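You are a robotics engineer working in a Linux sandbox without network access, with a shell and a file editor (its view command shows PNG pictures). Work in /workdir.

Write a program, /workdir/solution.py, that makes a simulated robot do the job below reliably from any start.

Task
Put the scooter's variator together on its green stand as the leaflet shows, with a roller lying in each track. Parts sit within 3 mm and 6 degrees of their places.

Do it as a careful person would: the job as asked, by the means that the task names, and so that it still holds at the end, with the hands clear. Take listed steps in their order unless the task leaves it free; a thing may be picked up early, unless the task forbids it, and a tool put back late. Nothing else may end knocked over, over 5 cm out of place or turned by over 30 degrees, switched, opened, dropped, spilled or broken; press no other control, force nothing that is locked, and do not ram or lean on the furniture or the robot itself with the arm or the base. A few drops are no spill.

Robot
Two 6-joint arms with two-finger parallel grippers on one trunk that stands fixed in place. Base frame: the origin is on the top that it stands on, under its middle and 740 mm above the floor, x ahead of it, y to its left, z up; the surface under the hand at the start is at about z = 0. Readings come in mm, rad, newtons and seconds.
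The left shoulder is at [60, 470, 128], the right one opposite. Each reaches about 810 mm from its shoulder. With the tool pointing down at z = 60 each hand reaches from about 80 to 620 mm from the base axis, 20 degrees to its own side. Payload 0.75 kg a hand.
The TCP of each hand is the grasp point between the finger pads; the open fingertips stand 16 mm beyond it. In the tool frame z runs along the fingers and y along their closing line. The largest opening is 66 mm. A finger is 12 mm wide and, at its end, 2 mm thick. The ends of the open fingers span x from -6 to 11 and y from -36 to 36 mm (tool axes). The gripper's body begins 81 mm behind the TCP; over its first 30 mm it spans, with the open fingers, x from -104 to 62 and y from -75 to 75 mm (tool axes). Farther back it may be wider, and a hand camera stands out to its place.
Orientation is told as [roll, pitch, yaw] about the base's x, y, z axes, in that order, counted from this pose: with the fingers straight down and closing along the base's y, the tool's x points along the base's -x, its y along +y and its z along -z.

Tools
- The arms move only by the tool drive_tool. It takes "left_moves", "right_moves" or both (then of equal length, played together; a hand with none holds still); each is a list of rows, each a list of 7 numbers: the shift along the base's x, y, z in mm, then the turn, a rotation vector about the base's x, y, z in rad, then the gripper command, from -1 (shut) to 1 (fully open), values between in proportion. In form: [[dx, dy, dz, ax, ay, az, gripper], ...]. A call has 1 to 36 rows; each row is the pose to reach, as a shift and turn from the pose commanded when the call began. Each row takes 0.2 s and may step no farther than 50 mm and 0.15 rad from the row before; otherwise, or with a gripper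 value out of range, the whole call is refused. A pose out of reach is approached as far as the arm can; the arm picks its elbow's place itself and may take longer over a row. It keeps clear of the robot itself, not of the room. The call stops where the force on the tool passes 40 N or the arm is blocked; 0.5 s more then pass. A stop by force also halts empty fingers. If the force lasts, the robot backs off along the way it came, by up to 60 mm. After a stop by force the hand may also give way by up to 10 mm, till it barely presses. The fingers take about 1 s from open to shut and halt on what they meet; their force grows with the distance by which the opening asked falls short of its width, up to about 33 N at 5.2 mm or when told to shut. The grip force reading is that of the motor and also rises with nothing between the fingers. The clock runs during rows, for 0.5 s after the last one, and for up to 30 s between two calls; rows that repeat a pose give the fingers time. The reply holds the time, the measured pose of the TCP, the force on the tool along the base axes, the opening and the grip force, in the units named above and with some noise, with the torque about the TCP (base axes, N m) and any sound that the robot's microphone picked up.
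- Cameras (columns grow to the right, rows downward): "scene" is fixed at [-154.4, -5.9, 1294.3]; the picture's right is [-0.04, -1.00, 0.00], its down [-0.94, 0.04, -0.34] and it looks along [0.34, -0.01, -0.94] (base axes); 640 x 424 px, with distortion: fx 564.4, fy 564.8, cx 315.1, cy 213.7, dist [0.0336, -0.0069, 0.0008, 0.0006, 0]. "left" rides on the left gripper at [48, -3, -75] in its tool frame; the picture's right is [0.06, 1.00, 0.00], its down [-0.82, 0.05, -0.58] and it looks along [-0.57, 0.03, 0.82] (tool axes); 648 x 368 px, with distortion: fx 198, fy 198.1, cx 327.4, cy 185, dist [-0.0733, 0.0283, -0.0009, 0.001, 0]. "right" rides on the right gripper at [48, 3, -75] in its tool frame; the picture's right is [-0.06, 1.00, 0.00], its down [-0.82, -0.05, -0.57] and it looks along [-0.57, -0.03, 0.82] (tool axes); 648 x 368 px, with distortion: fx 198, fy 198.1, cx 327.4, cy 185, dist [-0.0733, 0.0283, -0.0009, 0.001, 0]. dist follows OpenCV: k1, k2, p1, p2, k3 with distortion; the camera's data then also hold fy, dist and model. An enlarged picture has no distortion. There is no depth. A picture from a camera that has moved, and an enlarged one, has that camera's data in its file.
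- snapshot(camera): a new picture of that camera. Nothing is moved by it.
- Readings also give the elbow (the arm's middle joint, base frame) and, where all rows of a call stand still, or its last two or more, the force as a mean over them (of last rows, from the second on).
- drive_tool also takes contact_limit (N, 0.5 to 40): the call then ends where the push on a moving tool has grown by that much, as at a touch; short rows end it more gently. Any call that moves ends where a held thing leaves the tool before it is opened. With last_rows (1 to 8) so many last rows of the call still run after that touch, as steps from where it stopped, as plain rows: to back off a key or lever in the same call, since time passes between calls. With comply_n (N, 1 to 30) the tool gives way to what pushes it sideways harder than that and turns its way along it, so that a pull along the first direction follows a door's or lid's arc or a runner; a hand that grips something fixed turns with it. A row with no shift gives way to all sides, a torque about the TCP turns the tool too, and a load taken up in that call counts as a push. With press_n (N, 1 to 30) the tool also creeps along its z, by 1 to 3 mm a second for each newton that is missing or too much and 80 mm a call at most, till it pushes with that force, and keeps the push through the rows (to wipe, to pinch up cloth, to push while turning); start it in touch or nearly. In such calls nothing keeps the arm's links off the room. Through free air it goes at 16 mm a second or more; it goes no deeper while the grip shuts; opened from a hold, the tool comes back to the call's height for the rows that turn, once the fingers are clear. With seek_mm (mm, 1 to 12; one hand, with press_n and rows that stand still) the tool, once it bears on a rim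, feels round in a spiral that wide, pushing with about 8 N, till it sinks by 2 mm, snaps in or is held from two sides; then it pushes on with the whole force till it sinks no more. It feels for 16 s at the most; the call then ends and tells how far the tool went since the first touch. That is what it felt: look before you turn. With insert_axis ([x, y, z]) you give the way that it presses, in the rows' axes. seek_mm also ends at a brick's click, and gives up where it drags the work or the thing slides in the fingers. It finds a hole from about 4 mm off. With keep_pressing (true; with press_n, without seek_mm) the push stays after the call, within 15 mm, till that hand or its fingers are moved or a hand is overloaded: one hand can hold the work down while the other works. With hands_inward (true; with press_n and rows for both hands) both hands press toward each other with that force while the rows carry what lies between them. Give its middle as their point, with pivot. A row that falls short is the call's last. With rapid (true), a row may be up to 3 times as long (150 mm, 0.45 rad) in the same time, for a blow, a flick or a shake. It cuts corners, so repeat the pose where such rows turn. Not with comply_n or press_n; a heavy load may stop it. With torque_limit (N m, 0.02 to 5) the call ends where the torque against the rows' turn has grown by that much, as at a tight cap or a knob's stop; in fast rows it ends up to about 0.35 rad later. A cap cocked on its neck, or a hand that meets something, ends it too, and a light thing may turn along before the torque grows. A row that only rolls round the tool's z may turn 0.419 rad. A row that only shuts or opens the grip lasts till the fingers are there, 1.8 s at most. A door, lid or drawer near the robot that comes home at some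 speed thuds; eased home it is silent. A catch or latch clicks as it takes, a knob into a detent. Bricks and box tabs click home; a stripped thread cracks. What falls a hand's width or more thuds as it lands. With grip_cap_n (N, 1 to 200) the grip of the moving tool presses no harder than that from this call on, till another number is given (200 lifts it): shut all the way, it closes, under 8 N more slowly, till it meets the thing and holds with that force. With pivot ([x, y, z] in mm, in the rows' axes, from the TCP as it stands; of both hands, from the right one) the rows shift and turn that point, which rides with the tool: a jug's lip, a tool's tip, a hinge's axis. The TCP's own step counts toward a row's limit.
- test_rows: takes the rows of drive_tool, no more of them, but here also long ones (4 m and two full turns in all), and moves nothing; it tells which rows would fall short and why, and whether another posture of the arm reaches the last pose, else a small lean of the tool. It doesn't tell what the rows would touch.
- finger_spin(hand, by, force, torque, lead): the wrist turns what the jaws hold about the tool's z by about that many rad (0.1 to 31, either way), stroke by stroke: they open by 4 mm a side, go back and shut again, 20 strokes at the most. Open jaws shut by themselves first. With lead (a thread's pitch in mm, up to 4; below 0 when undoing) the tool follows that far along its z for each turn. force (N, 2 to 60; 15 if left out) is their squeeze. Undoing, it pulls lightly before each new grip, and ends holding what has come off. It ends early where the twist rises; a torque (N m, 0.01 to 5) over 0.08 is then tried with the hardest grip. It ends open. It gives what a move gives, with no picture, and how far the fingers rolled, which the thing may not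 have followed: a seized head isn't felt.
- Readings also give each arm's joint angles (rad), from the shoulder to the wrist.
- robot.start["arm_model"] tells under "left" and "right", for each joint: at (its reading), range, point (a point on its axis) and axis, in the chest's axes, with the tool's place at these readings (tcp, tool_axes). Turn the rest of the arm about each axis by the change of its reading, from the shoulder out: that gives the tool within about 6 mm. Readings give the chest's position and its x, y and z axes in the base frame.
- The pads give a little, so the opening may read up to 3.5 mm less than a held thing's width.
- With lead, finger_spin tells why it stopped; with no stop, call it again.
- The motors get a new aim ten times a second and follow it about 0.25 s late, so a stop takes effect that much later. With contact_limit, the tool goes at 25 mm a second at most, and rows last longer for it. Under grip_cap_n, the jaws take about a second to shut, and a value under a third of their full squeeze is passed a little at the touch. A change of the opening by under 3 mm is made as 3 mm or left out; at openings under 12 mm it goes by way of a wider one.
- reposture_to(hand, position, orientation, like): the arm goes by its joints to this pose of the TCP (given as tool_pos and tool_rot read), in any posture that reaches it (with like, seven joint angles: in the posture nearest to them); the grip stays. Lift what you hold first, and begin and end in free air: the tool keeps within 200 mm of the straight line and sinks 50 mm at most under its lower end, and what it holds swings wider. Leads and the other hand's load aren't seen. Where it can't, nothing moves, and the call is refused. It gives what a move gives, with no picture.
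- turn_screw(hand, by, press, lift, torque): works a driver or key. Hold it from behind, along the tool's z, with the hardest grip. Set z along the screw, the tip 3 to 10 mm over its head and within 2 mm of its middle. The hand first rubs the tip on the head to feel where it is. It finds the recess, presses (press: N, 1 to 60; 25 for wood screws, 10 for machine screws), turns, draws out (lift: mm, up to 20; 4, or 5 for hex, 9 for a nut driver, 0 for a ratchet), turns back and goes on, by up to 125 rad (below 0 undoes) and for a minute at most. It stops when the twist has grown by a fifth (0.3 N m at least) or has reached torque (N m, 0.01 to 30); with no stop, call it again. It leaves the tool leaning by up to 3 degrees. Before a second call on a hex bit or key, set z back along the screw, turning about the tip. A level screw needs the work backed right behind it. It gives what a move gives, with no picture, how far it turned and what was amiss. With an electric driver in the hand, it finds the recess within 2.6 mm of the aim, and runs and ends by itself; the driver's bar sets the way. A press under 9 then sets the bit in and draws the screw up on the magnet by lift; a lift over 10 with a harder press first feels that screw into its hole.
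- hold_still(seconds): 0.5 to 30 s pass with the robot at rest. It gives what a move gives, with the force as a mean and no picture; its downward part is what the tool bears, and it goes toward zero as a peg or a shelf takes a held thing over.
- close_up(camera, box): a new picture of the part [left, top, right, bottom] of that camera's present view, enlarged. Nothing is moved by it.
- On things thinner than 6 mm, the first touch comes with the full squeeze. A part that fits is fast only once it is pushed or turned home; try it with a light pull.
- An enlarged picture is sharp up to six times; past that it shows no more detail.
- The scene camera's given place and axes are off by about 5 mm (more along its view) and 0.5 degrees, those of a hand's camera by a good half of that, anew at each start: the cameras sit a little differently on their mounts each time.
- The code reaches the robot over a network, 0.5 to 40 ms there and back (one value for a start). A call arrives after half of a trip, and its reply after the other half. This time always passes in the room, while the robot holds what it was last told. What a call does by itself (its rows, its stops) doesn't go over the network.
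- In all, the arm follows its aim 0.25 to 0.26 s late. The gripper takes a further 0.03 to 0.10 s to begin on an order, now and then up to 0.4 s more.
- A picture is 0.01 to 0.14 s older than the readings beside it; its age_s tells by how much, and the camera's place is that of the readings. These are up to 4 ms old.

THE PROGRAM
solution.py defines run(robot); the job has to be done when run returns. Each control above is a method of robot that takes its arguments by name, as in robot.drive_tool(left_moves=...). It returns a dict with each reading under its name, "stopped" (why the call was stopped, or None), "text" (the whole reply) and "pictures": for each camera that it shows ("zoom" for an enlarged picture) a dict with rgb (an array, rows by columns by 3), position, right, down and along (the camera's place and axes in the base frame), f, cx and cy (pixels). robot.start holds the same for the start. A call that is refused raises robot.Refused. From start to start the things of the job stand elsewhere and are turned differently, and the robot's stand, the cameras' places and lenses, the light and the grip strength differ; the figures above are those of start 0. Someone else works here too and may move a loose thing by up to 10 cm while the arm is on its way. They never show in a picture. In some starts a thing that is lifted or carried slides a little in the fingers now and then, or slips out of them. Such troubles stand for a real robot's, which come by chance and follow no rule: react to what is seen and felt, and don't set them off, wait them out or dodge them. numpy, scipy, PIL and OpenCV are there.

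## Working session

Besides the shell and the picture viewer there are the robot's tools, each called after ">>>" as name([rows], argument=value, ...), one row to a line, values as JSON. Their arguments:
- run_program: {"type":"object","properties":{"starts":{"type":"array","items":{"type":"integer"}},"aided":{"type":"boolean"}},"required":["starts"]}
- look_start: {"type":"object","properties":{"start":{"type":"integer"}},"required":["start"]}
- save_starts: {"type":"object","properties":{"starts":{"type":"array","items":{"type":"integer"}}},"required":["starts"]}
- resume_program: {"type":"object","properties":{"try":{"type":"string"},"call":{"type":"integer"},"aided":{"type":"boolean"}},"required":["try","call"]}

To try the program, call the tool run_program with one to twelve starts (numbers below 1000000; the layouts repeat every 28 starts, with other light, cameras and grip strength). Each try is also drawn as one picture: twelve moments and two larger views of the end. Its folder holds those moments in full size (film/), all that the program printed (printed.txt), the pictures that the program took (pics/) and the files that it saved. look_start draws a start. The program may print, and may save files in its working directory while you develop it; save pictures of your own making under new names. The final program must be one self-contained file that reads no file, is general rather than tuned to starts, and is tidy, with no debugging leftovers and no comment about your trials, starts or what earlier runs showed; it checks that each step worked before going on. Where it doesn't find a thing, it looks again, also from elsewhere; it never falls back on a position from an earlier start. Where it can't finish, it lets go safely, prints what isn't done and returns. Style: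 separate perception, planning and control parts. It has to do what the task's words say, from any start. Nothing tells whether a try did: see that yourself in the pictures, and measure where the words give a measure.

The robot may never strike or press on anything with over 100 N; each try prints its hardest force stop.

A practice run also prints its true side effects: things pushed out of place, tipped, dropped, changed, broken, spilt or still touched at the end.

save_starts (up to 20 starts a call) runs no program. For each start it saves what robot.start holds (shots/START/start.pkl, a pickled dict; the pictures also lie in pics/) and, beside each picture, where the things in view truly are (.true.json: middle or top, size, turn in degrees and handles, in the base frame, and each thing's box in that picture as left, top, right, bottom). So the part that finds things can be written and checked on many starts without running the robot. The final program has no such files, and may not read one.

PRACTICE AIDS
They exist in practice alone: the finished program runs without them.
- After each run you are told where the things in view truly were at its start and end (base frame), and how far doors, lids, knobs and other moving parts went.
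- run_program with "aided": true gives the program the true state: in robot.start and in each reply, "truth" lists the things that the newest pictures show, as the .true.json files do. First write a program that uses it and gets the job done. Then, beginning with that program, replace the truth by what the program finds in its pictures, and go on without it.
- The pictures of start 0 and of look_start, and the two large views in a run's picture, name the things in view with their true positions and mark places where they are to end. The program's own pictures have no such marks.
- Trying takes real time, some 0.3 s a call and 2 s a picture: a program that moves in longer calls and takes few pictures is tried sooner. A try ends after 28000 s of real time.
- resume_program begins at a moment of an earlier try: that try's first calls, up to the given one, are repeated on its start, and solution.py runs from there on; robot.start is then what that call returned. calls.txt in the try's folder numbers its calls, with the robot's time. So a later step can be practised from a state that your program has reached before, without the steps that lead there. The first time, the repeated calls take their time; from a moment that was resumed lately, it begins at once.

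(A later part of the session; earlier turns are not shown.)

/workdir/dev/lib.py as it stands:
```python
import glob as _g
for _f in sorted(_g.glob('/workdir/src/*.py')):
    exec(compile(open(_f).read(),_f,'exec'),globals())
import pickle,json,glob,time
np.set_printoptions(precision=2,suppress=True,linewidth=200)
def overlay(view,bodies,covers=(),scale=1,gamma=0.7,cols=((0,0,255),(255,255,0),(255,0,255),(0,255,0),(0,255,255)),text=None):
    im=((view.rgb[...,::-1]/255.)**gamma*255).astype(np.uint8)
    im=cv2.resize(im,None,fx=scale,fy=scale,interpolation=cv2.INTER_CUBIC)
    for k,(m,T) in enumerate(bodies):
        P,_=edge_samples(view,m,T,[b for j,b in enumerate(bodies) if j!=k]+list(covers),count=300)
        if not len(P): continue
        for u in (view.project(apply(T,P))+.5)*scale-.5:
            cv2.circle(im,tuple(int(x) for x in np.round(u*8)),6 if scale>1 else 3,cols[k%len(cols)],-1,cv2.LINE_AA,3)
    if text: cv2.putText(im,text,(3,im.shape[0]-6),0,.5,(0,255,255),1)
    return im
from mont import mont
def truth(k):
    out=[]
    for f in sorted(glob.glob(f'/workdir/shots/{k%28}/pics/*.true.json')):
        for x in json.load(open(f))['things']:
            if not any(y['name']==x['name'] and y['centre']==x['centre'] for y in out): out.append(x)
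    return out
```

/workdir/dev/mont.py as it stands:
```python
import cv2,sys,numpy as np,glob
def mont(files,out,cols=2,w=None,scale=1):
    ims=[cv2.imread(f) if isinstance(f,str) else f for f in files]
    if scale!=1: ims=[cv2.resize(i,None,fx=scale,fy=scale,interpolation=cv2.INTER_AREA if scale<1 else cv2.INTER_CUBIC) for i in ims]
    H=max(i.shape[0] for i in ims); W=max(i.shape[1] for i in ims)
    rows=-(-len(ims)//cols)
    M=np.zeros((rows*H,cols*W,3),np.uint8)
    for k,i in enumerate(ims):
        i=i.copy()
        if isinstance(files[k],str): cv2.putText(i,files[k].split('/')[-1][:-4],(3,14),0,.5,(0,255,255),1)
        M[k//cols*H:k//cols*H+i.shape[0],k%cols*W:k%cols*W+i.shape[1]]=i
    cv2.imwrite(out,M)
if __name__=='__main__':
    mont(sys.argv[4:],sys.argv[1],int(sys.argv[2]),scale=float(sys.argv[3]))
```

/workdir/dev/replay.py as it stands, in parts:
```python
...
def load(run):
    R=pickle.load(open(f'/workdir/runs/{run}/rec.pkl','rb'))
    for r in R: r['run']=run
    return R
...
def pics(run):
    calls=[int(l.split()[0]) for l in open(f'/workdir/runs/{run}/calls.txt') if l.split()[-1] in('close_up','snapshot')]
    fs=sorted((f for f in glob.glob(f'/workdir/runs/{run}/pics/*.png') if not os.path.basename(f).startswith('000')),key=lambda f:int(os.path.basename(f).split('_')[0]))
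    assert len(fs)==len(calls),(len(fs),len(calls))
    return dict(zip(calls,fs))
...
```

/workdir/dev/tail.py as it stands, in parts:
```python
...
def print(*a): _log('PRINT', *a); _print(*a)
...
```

```bash
cd /workdir && cat dev/lg.sh; grep -n -E "roller|Setback|sight|fingers" runs/051_start27/log.txt | grep -v -E "held|seat|HOME" | cut -c1-170 | head -120
```

```text
#!/bin/bash
# lg.sh RUN [from to] : compact log
f=/workdir/runs/$1/log.txt
awk -v a=${2:-0} -v b=${3:-99999} '$1+0>=a && $1+0<=b' $f | sed 's/  */ /g' | grep -v "${X:-^$}" | cut -c1-${W:-130}
4:  5     6 sight right True 0.65 776 miss [267.11 -61.19   3.37] [ 2.9   0.15 -0.43] left [0.   0.01 0.02] all (0.3)
5:  8    10 sight right True 0.77 664 miss [-0.34 -5.44  0.2 ] [ 0.6   0.03 -0.02] left [-0.05  0.11 -0.15] all (1.2,1.2)
6:  9    10 fingers 0.93 [ 40.98   2.72 -90.69]
7: 12    14 sight right True 0.75 724 miss [ 1.03 -0.19  0.76] [ 0.04  0.   -0.14] left [-0.08 -0.03 -0.31] all (1.6,1.2,1.1)
9: 16    17 sight right True 0.79 618 miss [-0.37 -0.13  0.23] [ 0.03 -0.09  0.09] left [ 0.2   0.05 -0.15] all (1.8,1.0,1.2,0.9)
15: 22    20 rec roller (-76,253,14) -> (-75.5,254.4,18.3) z(-1.0,0.0,-0.0) yaw 6 fit 0.62 295 col 0.98
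16: 23    20 rec roller (-141,-20,14) -> (-147.3,-22.0,10.8) z(-0.4,0.9,-0.0) yaw -137 fit 0.64 234 col 0.97
17: 24    20 rec roller (-206,132,14) -> (-215.9,140.1,8.5) z(1.0,0.2,-0.0) yaw -178 fit 0.63 311 col 0.64
18: 25    20 rec roller (-115,11,14) -> (-116.2,11.5,20.5) z(0.5,0.9,-0.0) yaw -146 fit 0.73 293 col 0.96
19: 26    20 rec roller (-133,147,14) -> None fit 0.70 303 col 0.00
21: 27    20 rec roller (-131,250,14) -> None fit 0.68 113 col 0.00
23: 28    20 rec roller (111,5,14) -> None fit 0.34 305 col 0.00
25: 29    20 rec roller (94,-3,14) -> None fit 0.35 297 col 0.00
62: 65    42 sight left True 0.78 616 miss [2.98 2.51 2.63] [-2.13  3.74  3.7 ] left [-0.01 -0.05  0.02] all (1.9,1.1,1.1,0.9,0.6)
63: 66    42 fingers 0.91 [ 43.54  -4.54 -90.78]
64: 69    44 sight left True 0.78 519 miss [-0.51  2.18 -4.3 ] [0.75 0.6  0.11] left [-0.01  0.01  0.01] all (1.9,1.1,1.1,1.0,1.1,0.7)
65: 73    47 rec roller (-127,156,14) -> (-130.7,153.6,8.7) z(-0.3,1.0,0.0) yaw 122 fit 0.68 325 col 0.96
66: 74    47 rec roller (-130,258,14) -> (-139.1,259.5,6.5) z(-0.0,0.0,1.0) yaw 2 fit 0.74 503 col 0.96
98:108   104 PRINT Setback: injected
196:227   201 PRINT Setback: injected
312:362   306 PLAN roller right lean 0 open 25 cost 0.17 tips (-147,-22,14) spot False way 2
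314:364   312 hov roller (-147,-22,11) -> (-148.0,-20.9,10.1) z(-0.4,0.9,0.0) yaw 149 fit 0.91 622 col 0.93
315:364   312 PLAN roller right lean 0 open 25 cost 0.05 tips (-148,-21,13) spot False way 1
334:382   334 PLAN roller right lean 0 open 25 cost 0.22 tips (-116,12,24) spot False way 2
336:384   338 hov roller (-116,12,21) -> (-117.3,12.7,19.0) z(0.5,0.9,-0.0) yaw -111 fit 0.83 367 col 0.99
337:384   338 PLAN roller right lean 0 open 25 cost 0.14 tips (-117,13,22) spot False way 1
358:404   368 PLAN roller right lean -20 open 29 cost 0.55 tips (-217,140,5) spot (5,-127,9) way 2
360:406   374 hov roller (-216,140,9) -> None fit 0.88 614 col 0.00
361:406   374 stray roller (-216,140,9) -> None fit 0.84 381 col 0.00
362:406   374 PRINT Setback: a roller is not where it was
369:424   396 stray roller (11,7,62) -> None fit 0.56 618 col 0.46
375:433   402 stray roller (12,6,62) -> None fit 0.53 571 col 0.19
381:442   412 stray roller (3,12,62) -> None fit 0.59 599 col 0.49
382:446   420 rec roller (-208,133,14) -> None fit 0.62 312 col 0.63
383:450   422 rec roller (31,22,14) -> None fit 0.00 0 col 0.00
384:451   422 rec roller (12,43,14) -> None fit 0.00 0 col 0.00
385:459   432 rec roller (-202,145,14) -> (-211.3,141.7,8.2) z(1.0,0.2,-0.0) yaw 176 fit 0.72 356 col 0.58
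386:461   437 PLAN roller right lean 0 open 25 cost 0.27 tips (-131,154,12) spot False way 1
388:463   442 hov roller (-131,154,9) -> (-134.1,152.4,10.5) z(-0.3,1.0,0.0) yaw 16 fit 0.85 381 col 0.98
389:464   442 PLAN roller right lean 0 open 25 cost 0.06 tips (-134,152,14) spot False way 1
409:483   469 PLAN roller right lean -20 open 29 cost 0.87 tips (-213,142,5) spot (5,-127,9) way 2
411:485   477 hov roller (-211,142,8) -> None fit 0.89 381 col 0.00
412:485   477 stray roller (-211,142,8) -> None fit 0.89 381 col 0.00
413:485   477 PRINT Setback: a roller is not where it was
419:502   499 stray roller (-1,13,62) -> None fit 0.46 561 col 0.35
424:510   507 stray roller (12,6,62) -> None fit 0.45 340 col 0.36
429:518   517 stray roller (1,13,62) -> None fit 0.65 480 col 0.00
430:522   525 rec roller (-207,133,14) -> None fit 0.62 311 col 0.63
431:526   527 rec roller (-17,43,14) -> None fit 0.00 0 col 0.00
432:527   527 rec roller (13,42,14) -> None fit 0.00 0 col 0.00
433:528   527 rec roller (31,22,14) -> None fit 0.00 0 col 0.00
434:536   537 rec roller (-202,145,14) -> (-214.0,140.5,4.5) z(1.0,0.2,-0.0) yaw -155 fit 0.74 349 col 0.56
435:537   537 PLAN roller left lean -40 open 29 cost 1.11 tips (-139,260,6) spot (-68,101,9) way 1
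437:539   545 hov roller (-139,260,6) -> (-141.1,262.6,5.5) z(0.0,0.0,1.0) yaw -1 fit 0.68 1036 col 0.97
438:540   545 PLAN roller left lean -40 open 29 cost 0.97 tips (-140,263,5) spot (-68,101,9) way 1
448:552   575 PLAN roller right lean 0 open 25 cost 0.21 tips (-67,99,21) spot False way 2
450:554   581 hov roller (-67,99,18) -> (-64.9,102.0,18.7) z(1.0,0.3,-0.0) yaw 140 fit 0.85 367 col 1.00
451:555   581 PLAN roller right lean 0 open 25 cost 0.02 tips (-65,102,22) spot False way 1
470:573   606 PLAN roller right lean 30 open 25 cost 0.70 tips (-76,253,21) spot False way 1
472:575   611 hov roller (-76,254,18) -> (-75.1,255.1,19.3) z(1.0,0.0,-0.0) yaw 100 fit 0.87 354 col 0.99
473:575   611 PLAN roller right lean 30 open 25 cost 0.55 tips (-75,254,22) spot False way 1
494:595   641 PLAN roller right lean -20 open 29 cost 0.84 tips (-215,140,1) spot (5,-127,9) way 2
496:597   648 hov roller (-214,141,5) -> None fit 0.89 605 col 0.00
497:597   648 stray roller (-214,141,5) -> None fit 0.90 382 col 0.00
498:597   648 PRINT Setback: a roller is not where it was
500:605   664 rec roller (-208,139,14) -> None fit 0.66 401 col 0.00
504:614   674 stray roller (-11,-8,62) -> None fit 0.58 621 col 0.42
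507:620   682 stray roller (-7,-11,62) -> None fit 0.52 63 col 0.39
510:626   693 stray roller (-14,-6,62) -> None fit 0.56 620 col 0.49
511:630   703 rec roller (-207,132,14) -> None fit 0.61 312 col 0.63
512:634   706 rec roller (30,22,14) -> None fit 0.00 0 col 0.00
513:635   706 rec roller (-18,42,14) -> None fit 0.00 0 col 0.00
514:636   706 rec roller (12,42,14) -> None fit 0.00 0 col 0.00
515:637   706 rec roller (-35,19,14) -> None fit 0.00 0 col 0.00
516:645   716 rec roller (-202,145,14) -> (-211.4,141.4,7.8) z(1.0,0.2,-0.0) yaw -172 fit 0.72 352 col 0.55
517:647   723 PLAN roller right lean -20 open 29 cost 0.78 tips (-213,141,5) spot (5,-127,9) way 2
519:649   728 hov roller (-211,141,8) -> None fit 0.92 381 col 0.00
520:649   728 stray roller (-211,141,8) -> None fit 0.92 382 col 0.00
521:649   728 PRINT Setback: a roller is not where it was
525:664   751 stray roller (-11,-8,62) -> None fit 0.61 707 col 0.42
528:670   760 stray roller (-7,-11,62) -> None fit 0.41 229 col 0.37
531:676   771 stray roller (-14,-6,62) -> None fit 0.51 710 col 0.49
532:683   783 rec roller (30,22,14) -> None fit 0.00 0 col 0.00
533:684   783 rec roller (11,43,14) -> None fit 0.00 0 col 0.00
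534:685   783 rec roller (-18,43,14) -> None fit 0.00 0 col 0.00
535:686   783 rec roller (-35,19,14) -> None fit 0.00 0 col 0.00
536:694   793 rec roller (-202,145,14) -> (-213.3,141.1,6.1) z(1.0,0.2,-0.0) yaw 123 fit 0.72 353 col 0.55
537:695   793 rec roller (-32,-28,14) -> None fit 0.00 0 col 0.00
538:712   816 rec roller (-210,126,14) -> None fit 0.57 294 col 0.67
539:713   816 rec roller (43,40,14) -> None fit 0.00 0 col 0.00
540:714   816 rec roller (57,39,14) -> None fit 0.00 0 col 0.00
541:715   816 rec roller (27,56,14) -> None fit 0.00 0 col 0.00
542:716   816 rec roller (8,54,14) -> None fit 0.00 0 col 0.00
543:723   827 rec roller (38,41,14) -> None fit 0.00 0 col 0.00
544:724   827 rec roller (-266,132,14) -> None fit 0.41 235 col 0.00
545:738   849 rec roller (-204,156,14) -> None fit 0.51 382 col 0.51
547:748   861 rec roller (111,4,14) -> None fit 0.34 305 col 0.00
548:749   861 rec roller (95,-5,14) -> None fit 0.35 558 col 0.00
562:764   867 rec roller (-17,42,14) -> None fit 0.00 0 col 0.00
563:765   867 rec roller (31,22,14) -> None fit 0.00 0 col 0.00
564:766   867 rec roller (12,42,14) -> None fit 0.00 0 col 0.00
565:767   867 rec roller (-34,18,14) -> None fit 0.00 0 col 0.00
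584:809   917 rec roller (-210,126,14) -> None fit 0.60 293 col 0.68
585:810   917 rec roller (43,40,14) -> None fit 0.00 0 col 0.00
586:811   917 rec roller (57,39,14) -> None fit 0.00 0 col 0.00
587:812   917 rec roller (27,56,14) -> None fit 0.00 0 col 0.00
588:813   917 rec roller (6,52,14) -> None fit 0.00 0 col 0.00
589:820   928 rec roller (38,41,14) -> None fit 0.00 0 col 0.00
590:821   928 rec roller (-266,132,14) -> None fit 0.56 299 col 0.21
591:835   950 rec roller (-205,156,14) -> None fit 0.52 357 col 0.50
592:847   964 rec roller (31,22,14) -> None fit 0.00 0 col 0.00
593:847   964 stray roller (31,22,14) -> None fit 0.00 0 col 0.00
594:848   964 rec roller (-17,43,14) -> None fit 0.00 0 col 0.00
595:848   964 stray roller (-17,43,14) -> None fit 0.00 0 col 0.00
596:849   964 rec roller (12,43,14) -> None fit 0.00 0 col 0.00
597:849   964 stray roller (12,43,14) -> None fit 0.00 0 col 0.00
598:850   964 rec roller (-34,19,14) -> None fit 0.00 0 col 0.00
599:850   964 stray roller (-34,19,14) -> None fit 0.00 0 col 0.00
600:858   983 rec roller (-202,145,14) -> (-211.0,141.8,8.4) z(1.0,0.2,-0.0) yaw 102 fit 0.75 359 col 0.56
601:859   983 rec roller (-32,-28,14) -> None fit 0.00 0 col 0.00
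```

```bash
cd /workdir/dev && python replay.py 051_start27:24,406,446,459,485,597
```

```text
(no output)
```

View /tmp/a.png

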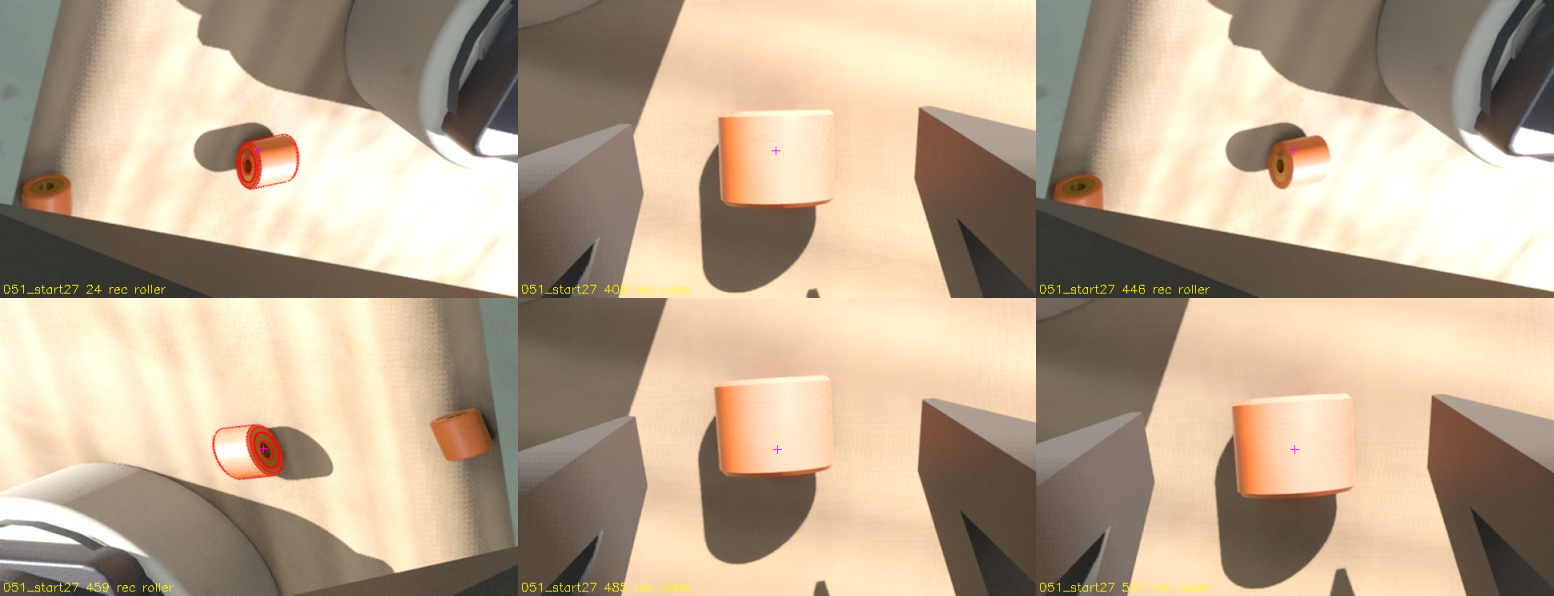

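```bash
cd /workdir/dev && cat t_rerec.py t_col.py t_spots.py | head -120; ls ../runs | grep -c . ; ls ../runs/*/rec.pkl | wc -l; du -sh ../runs
```

```text
from replay import *
import lib
KN={'pulley boss':'boss','roller weight':'roller','slide piece':'slide','thrust collar':'collar','ramp plate':'plate'}
last={}
_ip=lib.is_part
def ip(c,f): last['c'],last['f']=c,f; return _ip(c,f)
lib.is_part=ip
ims=[]; quiet='-q' in sys.argv
for run in [a for a in sys.argv[1:] if a[0]!='-']:
    k=int(run.split('start')[1]); tr=truth(k); C=np.array([x for x in tr if x['name']=='variator pulley'][0]['centre'])*[1,1,0]
    tr=[(KN[x['name']],np.array(x['centre'])-C) for x in tr if x['name'] in KN]
    for r in load(run):
        if r['op']!='rec': continue
        v=view_of(r); t=time.time(); p=recognise(v,r['kind'],r['spot'],scene_of(r),r['known']); t=time.time()-t
        d=min(np.linalg.norm((c-r['spot'])[:2]) for kk,c in tr if kk==r['kind']); exp=d<(25 if r['kind'] in('boss','plate') else 13) or r['known'] is not None
        f=last['f']; s=f"{run} {r['view']['n']} {r['kind']} {'H' if r['known'] is not None else ' '} exp {int(exp)} got {int(p is not None)} sc {f.score if f else 0:.2f} n {f.count if f else 0} col {last['c']:.2f} t {t:.1f}"
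        if exp!=(p is not None): s+=' <<<<'; ims.append(draw(r,v,f.pose if f else None,'%.2f %.2f'%(f.score if f else 0,last['c'])))
        if exp!=(p is not None) or (not quiet and (exp or last['c']>0)): print(s,'' if p is None else p.pose[:3,3])
if ims: mont(ims[:15],'/tmp/a.png',3,scale=0.7)
from replay import *
import lib
last={}
_ip=lib.is_part
def ip(c,f): last['c'],last['f']=c,f; return _ip(c,f)
lib.is_part=ip
KN={'slide piece':'slide'}
for run in sys.argv[1:]:
    R=load(run); good=[r['out'][:3,3] for r in R if r['op']=='rec' and r['kind']=='slide' and r['out'] is not None and r['known'] is not None]
    k=int(run.split('start')[1]); tr=truth(k); C=np.array([x for x in tr if x['name']=='variator pulley'][0]['centre'])*[1,1,0]
    good+=[np.array(x['centre'])-C for x in tr if x['name'] in KN]
    seen=set()
    for r in R:
        if r['op']=='rec' and r['kind']=='slide':
            key=(tuple((r['spot']/15).round()),tuple((r['view']['pose'][:3,3]/30).round()))
            if key in seen: continue
            seen.add(key)
            p=recognise(view_of(r),'slide',r['spot'],scene_of(r),r['known']); f=last['f']
            exp=min(np.linalg.norm((g-r['spot'])[:2]) for g in good)<20 or r['known'] is not None
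            if f and (exp or last['c']>0): print(run[4:],r['view']['n'],'H' if r['known'] is not None else '-',int(exp),int(p is not None),'%.2f %d %.2f'%(f.score,f.count,last['c']),flush=True)
        if r['op']=='seat' and r['kind']=='slide':
            v=view_of(r); print(run[4:],r['view']['n'],'S',1,int(is_seated(v,Seat('slide',r['seat'],0),others_of(r))),'0 0 %.2f'%colour_fit(v,'slide',r['out'],v.covers_with(others_of(r))))
from lib import *
KN={'pulley boss':'boss','roller weight':'roller','slide piece':'slide','thrust collar':'collar','ramp plate':'plate'}
import sys
ims=[]
for k in map(int,sys.argv[1:]):
    d=pickle.load(open(f'../runs/012_start{k}/log.pkl','rb')); C=d['C']
    tr=[(KN[x['name']],np.array(x['centre'])-C) for x in truth(k) if x['name'] in KN]
    seen={i:[] for i in range(len(tr))}; false={kk:[] for kk in NEEDED}
    t=time.time()
    for (pic,w,h),y in zip(d['survey'],(-30,-200,-370,130,290)):
        v=View(pic); v.covers=[(finger_mesh(w),h)]; mid=apply(d['base'],[280,y,0])
        im=v.rgb[...,::-1].copy()
        for kind in NEEDED:
            sp=find_spots(v,kind,mid,280)
            sp=[s for s in sp if s[0]<200 and s[0]>-C[0]+20 and abs(s[1]+C[1])<400 and not(abs(s[0])<78 and abs(s[1])<83) and np.linalg.norm((s-d['base'][:3,3])[:2])>50]
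            for r,s in enumerate(sp):
                u=v.pixels_of(s); dd=[np.linalg.norm(v.pixels_of(p+[0,0,15*(kk=='boss')])-u) for kk,p in tr]; i=int(np.argmin(dd))
                if dd[i]<16 and tr[i][0]==kind: seen[i].append(r)
                elif dd[i]>(16 if tr[i][0]!='plate' else 60): 
                    false[kind].append(r); cv2.putText(im,kind[0]+str(r),tuple(u.astype(int)),0,.5,(0,255,255),1)
        ims.append(im)
    print(k,[(tr[i][0],s) for i,s in seen.items()],'\n   false',{a:len(b) for a,b in false.items()},time.time()-t)
mont(ims[:15],'/tmp/a.png',3,scale=0.85)
263
221
16G	../runs
```

```bash
cd /workdir/dev && cat > t_glare.py <<'E'
from replay import *
KN={'pulley boss':'boss','roller weight':'roller','slide piece':'slide','thrust collar':'collar','ramp plate':'plate'}
rows=[]
for d in sorted(glob.glob('/workdir/runs/*/rec.pkl')):
    run=d.split('/')[-2]
    try: R=load(run); P=pics(run)
    except Exception as e: continue
    k=int(run.split('start')[1]); tr=truth(k); C=np.array([x for x in tr if x['name']=='variator pulley'][0]['centre'])*[1,1,0]
    tr=[(KN[x['name']],np.array(x['centre'])-C) for x in tr if x['name'] in KN]
    for i,r in enumerate(R):
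        if r['op'] not in('rec','seat','held','track'): continue
        try:
            dv=r['view']; im=cv2.imread(P[dv['n']])
        except Exception: continue
        h,w=im.shape[:2]; s=h//4
        c=im[h//2-s:h//2+s,w//2-s:w//2+s]
        clip=float((c.max(2)>=252).mean()); white=float((c.min(2)>=245).mean())
        exp=None
        if r['op']=='rec':
            dd=min(np.linalg.norm((c-r['spot'])[:2]) for kk,c in tr if kk==r['kind']); exp=dd<(25 if r['kind'] in('boss','plate') else 16) or r['known'] is not None
        rows.append((run,i,dv['n'],r['op'],r['kind'],r.get('known') is not None,exp,(r['ok'] if r['op']=='seat' else r['out'] is not None),clip,white))
pickle.dump(rows,open('/tmp/glare.pkl','wb')); print(len(rows))
E
time timeout 560 python t_glare.py
```

```text
32624
real	5m25.831s
user	4m32.363s
sys	0m9.246s
```

```bash
cd /workdir/dev && python - <<'E'
import pickle,collections,numpy as np
R=pickle.load(open('/tmp/glare.pkl','rb'))
for op in ('rec','seat','held','track'):
  for kind in ('roller','collar','boss','plate','slide','pulley'):
    for known in (False,True):
        s=''
        for lo,hi in ((0,.05),(.05,.25),(.25,.5),(.5,1.01)):
            x=[r for r in R if r[3]==op and r[4]==kind and r[5]==known and (r[6] in (True,None) or r[6]==True) and lo<=r[8]<hi]
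            s+=' %5d/%-5d'%(sum(bool(r[7]) for r in x),len(x))
        if any(r[3]==op and r[4]==kind and r[5]==known for r in R): print(op,kind,'H' if known else '-',s)
c=collections.Counter(r[0] for r in R if r[8]>.25); print(len(c),c.most_common(40))
print(len({r[0] for r in R}))
E
```

```text
rec roller -   1281/1399     22/24        5/10        7/15   
rec roller H   1623/1670     26/28        3/7         0/3    
rec collar -    213/253      17/17        0/0         0/0    
rec collar H    258/259       0/0         0/0         0/0    
rec boss -    220/280      13/13        0/0         0/0    
rec boss H    349/384      15/16        0/0         0/0    
rec plate -    222/371       0/0         0/0         0/0    
rec plate H    242/242       0/0         0/0         0/0    
rec slide -    647/678       0/0         0/0         0/0    
rec slide H   1078/1109      0/0         0/0         0/0    
seat roller -   2223/2581     23/24        1/1         0/0    
seat collar -    169/187       2/6         1/1         1/1    
seat boss -    297/394      66/66       23/23        0/0    
seat plate -    174/345       1/4         0/0         0/0    
seat slide -   1088/1134      0/0         0/0         0/0    
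held roller -   4174/4176      2/2         1/1         1/1    
held collar -    522/522       8/8         3/3         0/0    
held boss -    638/638       3/3         0/0         0/0    
held plate -    526/526       0/0         0/0         0/0    
held slide -   2110/2110      0/0         0/0         0/0    
track pulley -   2661/2661     87/87        0/0         0/0    
30 [('051_start27', 68), ('049_start1', 4), ('022_start130', 3), ('048_start328', 3), ('021_start90', 2), ('025_start1', 2), ('032_start242', 2), ('036_start255', 2), ('040_start262', 2), ('044_start290', 2), ('046_start298', 2), ('048_start323', 2), ('049_start11', 2), ('049_start7', 2), ('021_start98', 1), ('023_start158', 1), ('023_start160', 1), ('024_start1', 1), ('028_start227', 1), ('032_start247', 1), ('036_start252', 1), ('036_start254', 1), ('043_start268', 1), ('043_start273', 1), ('044_start283', 1), ('048_start331', 1), ('049_start8', 1), ('050_start13', 1), ('050_start20', 1), ('051_start8', 1)]
215
```

```bash
cd /workdir/dev && ls ../shots | tr '\n' ' '; python - <<'E'
import cv2,glob,numpy as np
from mont import mont
fs={}
for f in sorted(glob.glob('/workdir/runs/*/pics/000_scene.png')):
    k=int(f.split('/')[-3].split('start')[1]); fs[k]=f
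rows=[]
for k,f in fs.items():
    im=cv2.imread(f); c=im[120:400,100:560]
    rows.append((float((c.max(2)>=252).mean()),k,f))
rows.sort(reverse=True); print(len(rows),[(round(a,3),k) for a,k,_ in rows[:25]])
ims=[]
for a,k,f in rows[:8]+[r for r in rows if r[1]==27]:
    im=cv2.imread(f); cv2.putText(im,str(k),(5,20),0,.7,(0,0,255),2); ims.append(im)
mont(ims,'/tmp/a.png',3,scale=0.8)
E
```

```text
0 1 10 11 12 13 14 15 16 17 18 19 2 20 21 22 23 24 25 26 27 3 4 5 6 7 8 9 180 [(0.449, 160), (0.216, 27), (0.127, 86), (0.065, 20), (0.059, 222), (0.041, 285), (0.032, 249), (0.026, 130), (0.025, 326), (0.02, 252), (0.015, 333), (0.015, 244), (0.015, 296), (0.012, 105), (0.012, 102), (0.007, 21), (0.006, 315), (0.004, 3), (0.003, 146), (0.003, 17), (0.002, 8), (0.002, 207), (0.002, 291), (0.001, 23), (0.001, 293)]
```

View /tmp/a.png

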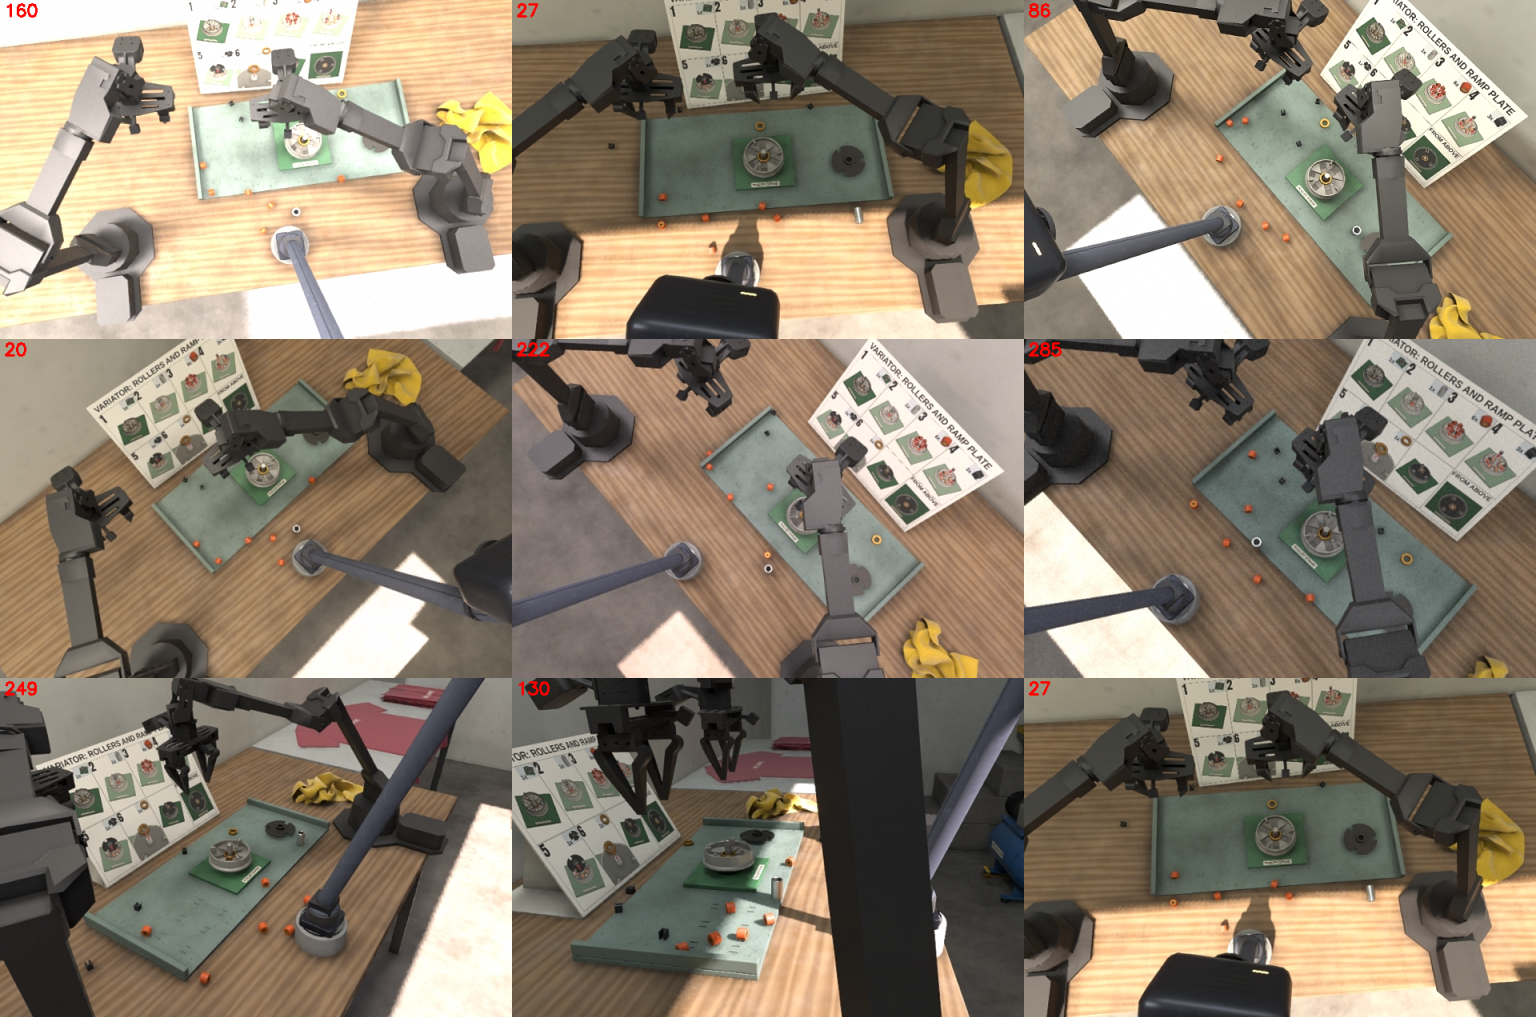

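>>> save_starts(starts=[1000,1001,1002,1003,1004,1005,1006,1007,1008,1009,1010,1011,1012,1013,1014,1015,1016,1017,1018,1019])

```text
shots/1000: start.pkl, pics/000_scene.true.json, pics/000_right.true.json, pics/000_left.true.json
shots/1001: start.pkl, pics/000_scene.true.json, pics/000_right.true.json, pics/000_left.true.json
shots/1002: start.pkl, pics/000_scene.true.json, pics/000_right.true.json, pics/000_left.true.json
shots/1003: start.pkl, pics/000_scene.true.json, pics/000_right.true.json, pics/000_left.true.json
shots/1004: start.pkl, pics/000_scene.true.json, pics/000_right.true.json, pics/000_left.true.json
shots/1005: start.pkl, pics/000_scene.true.json, pics/000_right.true.json, pics/000_left.true.json
shots/1006: start.pkl, pics/000_scene.true.json, pics/000_right.true.json, pics/000_left.true.json
shots/1007: start.pkl, pics/000_scene.true.json, pics/000_right.true.json, pics/000_left.true.json
shots/1008: start.pkl, pics/000_scene.true.json, pics/000_right.true.json, pics/000_left.true.json
shots/1009: start.pkl, pics/000_scene.true.json, pics/000_right.true.json, pics/000_left.true.json
shots/1010: start.pkl, pics/000_scene.true.json, pics/000_right.true.json, pics/000_left.true.json
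shots/1011: start.pkl, pics/000_scene.true.json, pics/000_right.true.json, pics/000_left.true.json
shots/1012: start.pkl, pics/000_scene.true.json, pics/000_right.true.json, pics/000_left.true.json
shots/1013: start.pkl, pics/000_scene.true.json, pics/000_right.true.json, pics/000_left.true.json
shots/1014: start.pkl, pics/000_scene.true.json, pics/000_right.true.json, pics/000_left.true.json
shots/1015: start.pkl, pics/000_scene.true.json, pics/000_right.true.json, pics/000_left.true.json
shots/1016: start.pkl, pics/000_scene.true.json, pics/000_right.true.json, pics/000_left.true.json
shots/1017: start.pkl, pics/000_scene.true.json, pics/000_right.true.json, pics/000_left.true.json
shots/1018: start.pkl, pics/000_scene.true.json, pics/000_right.true.json, pics/000_left.true.json
shots/1019: start.pkl, pics/000_scene.true.json, pics/000_right.true.json, pics/000_left.true.json
```

```bash
df -h /workdir | tail -1; ls /workdir/shots/1000 /workdir/shots/1000/pics
```

```text
/dev/vda        252G   18G   64G  22% /
/workdir/shots/1000:
pics
start.pkl

/workdir/shots/1000/pics:
000_left.json
000_left.png
000_left.true.json
000_right.json
000_right.png
000_right.true.json
000_scene.json
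000_scene.png
000_scene.true.json
```

>>> save_starts(starts=[1020,1021,1022,1023,1024,1025,1026,1027,1028,1029,1030,1031,1032,1033,1034,1035,1036,1037,1038,1039])

```text
shots/1020: start.pkl, pics/000_scene.true.json, pics/000_right.true.json, pics/000_left.true.json
shots/1021: start.pkl, pics/000_scene.true.json, pics/000_right.true.json, pics/000_left.true.json
shots/1022: start.pkl, pics/000_scene.true.json, pics/000_right.true.json, pics/000_left.true.json
shots/1023: start.pkl, pics/000_scene.true.json, pics/000_right.true.json, pics/000_left.true.json
shots/1024: start.pkl, pics/000_scene.true.json, pics/000_right.true.json, pics/000_left.true.json
shots/1025: start.pkl, pics/000_scene.true.json, pics/000_right.true.json, pics/000_left.true.json
shots/1026: start.pkl, pics/000_scene.true.json, pics/000_right.true.json, pics/000_left.true.json
shots/1027: start.pkl, pics/000_scene.true.json, pics/000_right.true.json, pics/000_left.true.json
shots/1028: start.pkl, pics/000_scene.true.json, pics/000_right.true.json, pics/000_left.true.json
shots/1029: start.pkl, pics/000_scene.true.json, pics/000_right.true.json, pics/000_left.true.json
shots/1030: start.pkl, pics/000_scene.true.json, pics/000_right.true.json, pics/000_left.true.json
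shots/1031: start.pkl, pics/000_scene.true.json, pics/000_right.true.json, pics/000_left.true.json
shots/1032: start.pkl, pics/000_scene.true.json, pics/000_right.true.json, pics/000_left.true.json
shots/1033: start.pkl, pics/000_scene.true.json, pics/000_right.true.json, pics/000_left.true.json
shots/1034: start.pkl, pics/000_scene.true.json, pics/000_right.true.json, pics/000_left.true.json
shots/1035: start.pkl, pics/000_scene.true.json, pics/000_right.true.json, pics/000_left.true.json
shots/1036: start.pkl, pics/000_scene.true.json, pics/000_right.true.json, pics/000_left.true.json
shots/1037: start.pkl, pics/000_scene.true.json, pics/000_right.true.json, pics/000_left.true.json
shots/1038: start.pkl, pics/000_scene.true.json, pics/000_right.true.json, pics/000_left.true.json
shots/1039: start.pkl, pics/000_scene.true.json, pics/000_right.true.json, pics/000_left.true.json
```

>>> save_starts(starts=[1040,1041,1042,1043,1044,1045,1046,1047,1048,1049,1050,1051,1052,1053,1054,1055,1056,1057,1058,1059])

```text
shots/1040: start.pkl, pics/000_scene.true.json, pics/000_right.true.json, pics/000_left.true.json
shots/1041: start.pkl, pics/000_scene.true.json, pics/000_right.true.json, pics/000_left.true.json
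shots/1042: start.pkl, pics/000_scene.true.json, pics/000_right.true.json, pics/000_left.true.json
shots/1043: start.pkl, pics/000_scene.true.json, pics/000_right.true.json, pics/000_left.true.json
shots/1044: start.pkl, pics/000_scene.true.json, pics/000_right.true.json, pics/000_left.true.json
shots/1045: start.pkl, pics/000_scene.true.json, pics/000_right.true.json, pics/000_left.true.json
shots/1046: start.pkl, pics/000_scene.true.json, pics/000_right.true.json, pics/000_left.true.json
shots/1047: start.pkl, pics/000_scene.true.json, pics/000_right.true.json, pics/000_left.true.json
shots/1048: start.pkl, pics/000_scene.true.json, pics/000_right.true.json, pics/000_left.true.json
shots/1049: start.pkl, pics/000_scene.true.json, pics/000_right.true.json, pics/000_left.true.json
shots/1050: start.pkl, pics/000_scene.true.json, pics/000_right.true.json, pics/000_left.true.json
shots/1051: start.pkl, pics/000_scene.true.json, pics/000_right.true.json, pics/000_left.true.json
shots/1052: start.pkl, pics/000_scene.true.json, pics/000_right.true.json, pics/000_left.true.json
shots/1053: start.pkl, pics/000_scene.true.json, pics/000_right.true.json, pics/000_left.true.json
shots/1054: start.pkl, pics/000_scene.true.json, pics/000_right.true.json, pics/000_left.true.json
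shots/1055: start.pkl, pics/000_scene.true.json, pics/000_right.true.json, pics/000_left.true.json
shots/1056: start.pkl, pics/000_scene.true.json, pics/000_right.true.json, pics/000_left.true.json
shots/1057: start.pkl, pics/000_scene.true.json, pics/000_right.true.json, pics/000_left.true.json
shots/1058: start.pkl, pics/000_scene.true.json, pics/000_right.true.json, pics/000_left.true.json
shots/1059: start.pkl, pics/000_scene.true.json, pics/000_right.true.json, pics/000_left.true.json
```

>>> save_starts(starts=[1060,1061,1062,1063,1064,1065,1066,1067,1068,1069,1070,1071,1072,1073,1074,1075,1076,1077,1078,1079])

```text
shots/1060: start.pkl, pics/000_scene.true.json, pics/000_right.true.json, pics/000_left.true.json
shots/1061: start.pkl, pics/000_scene.true.json, pics/000_right.true.json, pics/000_left.true.json
shots/1062: start.pkl, pics/000_scene.true.json, pics/000_right.true.json, pics/000_left.true.json
shots/1063: start.pkl, pics/000_scene.true.json, pics/000_right.true.json, pics/000_left.true.json
shots/1064: start.pkl, pics/000_scene.true.json, pics/000_right.true.json, pics/000_left.true.json
shots/1065: start.pkl, pics/000_scene.true.json, pics/000_right.true.json, pics/000_left.true.json
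shots/1066: start.pkl, pics/000_scene.true.json, pics/000_right.true.json, pics/000_left.true.json
shots/1067: start.pkl, pics/000_scene.true.json, pics/000_right.true.json, pics/000_left.true.json
shots/1068: start.pkl, pics/000_scene.true.json, pics/000_right.true.json, pics/000_left.true.json
shots/1069: start.pkl, pics/000_scene.true.json, pics/000_right.true.json, pics/000_left.true.json
shots/1070: start.pkl, pics/000_scene.true.json, pics/000_right.true.json, pics/000_left.true.json
shots/1071: start.pkl, pics/000_scene.true.json, pics/000_right.true.json, pics/000_left.true.json
shots/1072: start.pkl, pics/000_scene.true.json, pics/000_right.true.json, pics/000_left.true.json
shots/1073: start.pkl, pics/000_scene.true.json, pics/000_right.true.json, pics/000_left.true.json
shots/1074: start.pkl, pics/000_scene.true.json, pics/000_right.true.json, pics/000_left.true.json
shots/1075: start.pkl, pics/000_scene.true.json, pics/000_right.true.json, pics/000_left.true.json
shots/1076: start.pkl, pics/000_scene.true.json, pics/000_right.true.json, pics/000_left.true.json
shots/1077: start.pkl, pics/000_scene.true.json, pics/000_right.true.json, pics/000_left.true.json
shots/1078: start.pkl, pics/000_scene.true.json, pics/000_right.true.json, pics/000_left.true.json
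shots/1079: start.pkl, pics/000_scene.true.json, pics/000_right.true.json, pics/000_left.true.json
```

>>> save_starts(starts=[1080,1081,1082,1083,1084,1085,1086,1087,1088,1089,1090,1091,1092,1093,1094,1095,1096,1097,1098,1099])

```text
shots/1080: start.pkl, pics/000_scene.true.json, pics/000_right.true.json, pics/000_left.true.json
shots/1081: start.pkl, pics/000_scene.true.json, pics/000_right.true.json, pics/000_left.true.json
shots/1082: start.pkl, pics/000_scene.true.json, pics/000_right.true.json, pics/000_left.true.json
shots/1083: start.pkl, pics/000_scene.true.json, pics/000_right.true.json, pics/000_left.true.json
shots/1084: start.pkl, pics/000_scene.true.json, pics/000_right.true.json, pics/000_left.true.json
shots/1085: start.pkl, pics/000_scene.true.json, pics/000_right.true.json, pics/000_left.true.json
shots/1086: start.pkl, pics/000_scene.true.json, pics/000_right.true.json, pics/000_left.true.json
shots/1087: start.pkl, pics/000_scene.true.json, pics/000_right.true.json, pics/000_left.true.json
shots/1088: start.pkl, pics/000_scene.true.json, pics/000_right.true.json, pics/000_left.true.json
shots/1089: start.pkl, pics/000_scene.true.json, pics/000_right.true.json, pics/000_left.true.json
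shots/1090: start.pkl, pics/000_scene.true.json, pics/000_right.true.json, pics/000_left.true.json
shots/1091: start.pkl, pics/000_scene.true.json, pics/000_right.true.json, pics/000_left.true.json
shots/1092: start.pkl, pics/000_scene.true.json, pics/000_right.true.json, pics/000_left.true.json
shots/1093: start.pkl, pics/000_scene.true.json, pics/000_right.true.json, pics/000_left.true.json
shots/1094: start.pkl, pics/000_scene.true.json, pics/000_right.true.json, pics/000_left.true.json
shots/1095: start.pkl, pics/000_scene.true.json, pics/000_right.true.json, pics/000_left.true.json
shots/1096: start.pkl, pics/000_scene.true.json, pics/000_right.true.json, pics/000_left.true.json
shots/1097: start.pkl, pics/000_scene.true.json, pics/000_right.true.json, pics/000_left.true.json
shots/1098: start.pkl, pics/000_scene.true.json, pics/000_right.true.json, pics/000_left.true.json
shots/1099: start.pkl, pics/000_scene.true.json, pics/000_right.true.json, pics/000_left.true.json
```

>>> save_starts(starts=[1100,1101,1102,1103,1104,1105,1106,1107,1108,1109,1110,1111,1112,1113,1114,1115,1116,1117,1118,1119])

```text
shots/1100: start.pkl, pics/000_scene.true.json, pics/000_right.true.json, pics/000_left.true.json
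shots/1101: start.pkl, pics/000_scene.true.json, pics/000_right.true.json, pics/000_left.true.json
shots/1102: start.pkl, pics/000_scene.true.json, pics/000_right.true.json, pics/000_left.true.json
shots/1103: start.pkl, pics/000_scene.true.json, pics/000_right.true.json, pics/000_left.true.json
shots/1104: start.pkl, pics/000_scene.true.json, pics/000_right.true.json, pics/000_left.true.json
shots/1105: start.pkl, pics/000_scene.true.json, pics/000_right.true.json, pics/000_left.true.json
shots/1106: start.pkl, pics/000_scene.true.json, pics/000_right.true.json, pics/000_left.true.json
shots/1107: start.pkl, pics/000_scene.true.json, pics/000_right.true.json, pics/000_left.true.json
shots/1108: start.pkl, pics/000_scene.true.json, pics/000_right.true.json, pics/000_left.true.json
shots/1109: start.pkl, pics/000_scene.true.json, pics/000_right.true.json, pics/000_left.true.json
shots/1110: start.pkl, pics/000_scene.true.json, pics/000_right.true.json, pics/000_left.true.json
shots/1111: start.pkl, pics/000_scene.true.json, pics/000_right.true.json, pics/000_left.true.json
shots/1112: start.pkl, pics/000_scene.true.json, pics/000_right.true.json, pics/000_left.true.json
shots/1113: start.pkl, pics/000_scene.true.json, pics/000_right.true.json, pics/000_left.true.json
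shots/1114: start.pkl, pics/000_scene.true.json, pics/000_right.true.json, pics/000_left.true.json
shots/1115: start.pkl, pics/000_scene.true.json, pics/000_right.true.json, pics/000_left.true.json
shots/1116: start.pkl, pics/000_scene.true.json, pics/000_right.true.json, pics/000_left.true.json
shots/1117: start.pkl, pics/000_scene.true.json, pics/000_right.true.json, pics/000_left.true.json
shots/1118: start.pkl, pics/000_scene.true.json, pics/000_right.true.json, pics/000_left.true.json
shots/1119: start.pkl, pics/000_scene.true.json, pics/000_right.true.json, pics/000_left.true.json
```

>>> save_starts(starts=[1120,1121,1122,1123,1124,1125,1126,1127,1128,1129,1130,1131,1132,1133,1134,1135,1136,1137,1138,1139])

```text
shots/1120: start.pkl, pics/000_scene.true.json, pics/000_right.true.json, pics/000_left.true.json
shots/1121: start.pkl, pics/000_scene.true.json, pics/000_right.true.json, pics/000_left.true.json
shots/1122: start.pkl, pics/000_scene.true.json, pics/000_right.true.json, pics/000_left.true.json
shots/1123: start.pkl, pics/000_scene.true.json, pics/000_right.true.json, pics/000_left.true.json
shots/1124: start.pkl, pics/000_scene.true.json, pics/000_right.true.json, pics/000_left.true.json
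shots/1125: start.pkl, pics/000_scene.true.json, pics/000_right.true.json, pics/000_left.true.json
shots/1126: start.pkl, pics/000_scene.true.json, pics/000_right.true.json, pics/000_left.true.json
shots/1127: start.pkl, pics/000_scene.true.json, pics/000_right.true.json, pics/000_left.true.json
shots/1128: start.pkl, pics/000_scene.true.json, pics/000_right.true.json, pics/000_left.true.json
shots/1129: start.pkl, pics/000_scene.true.json, pics/000_right.true.json, pics/000_left.true.json
shots/1130: start.pkl, pics/000_scene.true.json, pics/000_right.true.json, pics/000_left.true.json
shots/1131: start.pkl, pics/000_scene.true.json, pics/000_right.true.json, pics/000_left.true.json
shots/1132: start.pkl, pics/000_scene.true.json, pics/000_right.true.json, pics/000_left.true.json
shots/1133: start.pkl, pics/000_scene.true.json, pics/000_right.true.json, pics/000_left.true.json
shots/1134: start.pkl, pics/000_scene.true.json, pics/000_right.true.json, pics/000_left.true.json
shots/1135: start.pkl, pics/000_scene.true.json, pics/000_right.true.json, pics/000_left.true.json
shots/1136: start.pkl, pics/000_scene.true.json, pics/000_right.true.json, pics/000_left.true.json
shots/1137: start.pkl, pics/000_scene.true.json, pics/000_right.true.json, pics/000_left.true.json
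shots/1138: start.pkl, pics/000_scene.true.json, pics/000_right.true.json, pics/000_left.true.json
shots/1139: start.pkl, pics/000_scene.true.json, pics/000_right.true.json, pics/000_left.true.json
```

>>> save_starts(starts=[1140,1141,1142,1143,1144,1145,1146,1147,1148,1149,1150,1151,1152,1153,1154,1155,1156,1157,1158,1159])

```text
shots/1140: start.pkl, pics/000_scene.true.json, pics/000_right.true.json, pics/000_left.true.json
shots/1141: start.pkl, pics/000_scene.true.json, pics/000_right.true.json, pics/000_left.true.json
shots/1142: start.pkl, pics/000_scene.true.json, pics/000_right.true.json, pics/000_left.true.json
shots/1143: start.pkl, pics/000_scene.true.json, pics/000_right.true.json, pics/000_left.true.json
shots/1144: start.pkl, pics/000_scene.true.json, pics/000_right.true.json, pics/000_left.true.json
shots/1145: start.pkl, pics/000_scene.true.json, pics/000_right.true.json, pics/000_left.true.json
shots/1146: start.pkl, pics/000_scene.true.json, pics/000_right.true.json, pics/000_left.true.json
shots/1147: start.pkl, pics/000_scene.true.json, pics/000_right.true.json, pics/000_left.true.json
shots/1148: start.pkl, pics/000_scene.true.json, pics/000_right.true.json, pics/000_left.true.json
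shots/1149: start.pkl, pics/000_scene.true.json, pics/000_right.true.json, pics/000_left.true.json
shots/1150: start.pkl, pics/000_scene.true.json, pics/000_right.true.json, pics/000_left.true.json
shots/1151: start.pkl, pics/000_scene.true.json, pics/000_right.true.json, pics/000_left.true.json
shots/1152: start.pkl, pics/000_scene.true.json, pics/000_right.true.json, pics/000_left.true.json
shots/1153: start.pkl, pics/000_scene.true.json, pics/000_right.true.json, pics/000_left.true.json
shots/1154: start.pkl, pics/000_scene.true.json, pics/000_right.true.json, pics/000_left.true.json
shots/1155: start.pkl, pics/000_scene.true.json, pics/000_right.true.json, pics/000_left.true.json
shots/1156: start.pkl, pics/000_scene.true.json, pics/000_right.true.json, pics/000_left.true.json
shots/1157: start.pkl, pics/000_scene.true.json, pics/000_right.true.json, pics/000_left.true.json
shots/1158: start.pkl, pics/000_scene.true.json, pics/000_right.true.json, pics/000_left.true.json
shots/1159: start.pkl, pics/000_scene.true.json, pics/000_right.true.json, pics/000_left.true.json
```

>>> save_starts(starts=[1160,1161,1162,1163,1164,1165,1166,1167,1168,1169,1170,1171,1172,1173,1174,1175,1176,1177,1178,1179])

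```text
shots/1160: start.pkl, pics/000_scene.true.json, pics/000_right.true.json, pics/000_left.true.json
shots/1161: start.pkl, pics/000_scene.true.json, pics/000_right.true.json, pics/000_left.true.json
shots/1162: start.pkl, pics/000_scene.true.json, pics/000_right.true.json, pics/000_left.true.json
shots/1163: start.pkl, pics/000_scene.true.json, pics/000_right.true.json, pics/000_left.true.json
shots/1164: start.pkl, pics/000_scene.true.json, pics/000_right.true.json, pics/000_left.true.json
shots/1165: start.pkl, pics/000_scene.true.json, pics/000_right.true.json, pics/000_left.true.json
shots/1166: start.pkl, pics/000_scene.true.json, pics/000_right.true.json, pics/000_left.true.json
shots/1167: start.pkl, pics/000_scene.true.json, pics/000_right.true.json, pics/000_left.true.json
shots/1168: start.pkl, pics/000_scene.true.json, pics/000_right.true.json, pics/000_left.true.json
shots/1169: start.pkl, pics/000_scene.true.json, pics/000_right.true.json, pics/000_left.true.json
shots/1170: start.pkl, pics/000_scene.true.json, pics/000_right.true.json, pics/000_left.true.json
shots/1171: start.pkl, pics/000_scene.true.json, pics/000_right.true.json, pics/000_left.true.json
shots/1172: start.pkl, pics/000_scene.true.json, pics/000_right.true.json, pics/000_left.true.json
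shots/1173: start.pkl, pics/000_scene.true.json, pics/000_right.true.json, pics/000_left.true.json
shots/1174: start.pkl, pics/000_scene.true.json, pics/000_right.true.json, pics/000_left.true.json
shots/1175: start.pkl, pics/000_scene.true.json, pics/000_right.true.json, pics/000_left.true.json
shots/1176: start.pkl, pics/000_scene.true.json, pics/000_right.true.json, pics/000_left.true.json
shots/1177: start.pkl, pics/000_scene.true.json, pics/000_right.true.json, pics/000_left.true.json
shots/1178: start.pkl, pics/000_scene.true.json, pics/000_right.true.json, pics/000_left.true.json
shots/1179: start.pkl, pics/000_scene.true.json, pics/000_right.true.json, pics/000_left.true.json
```

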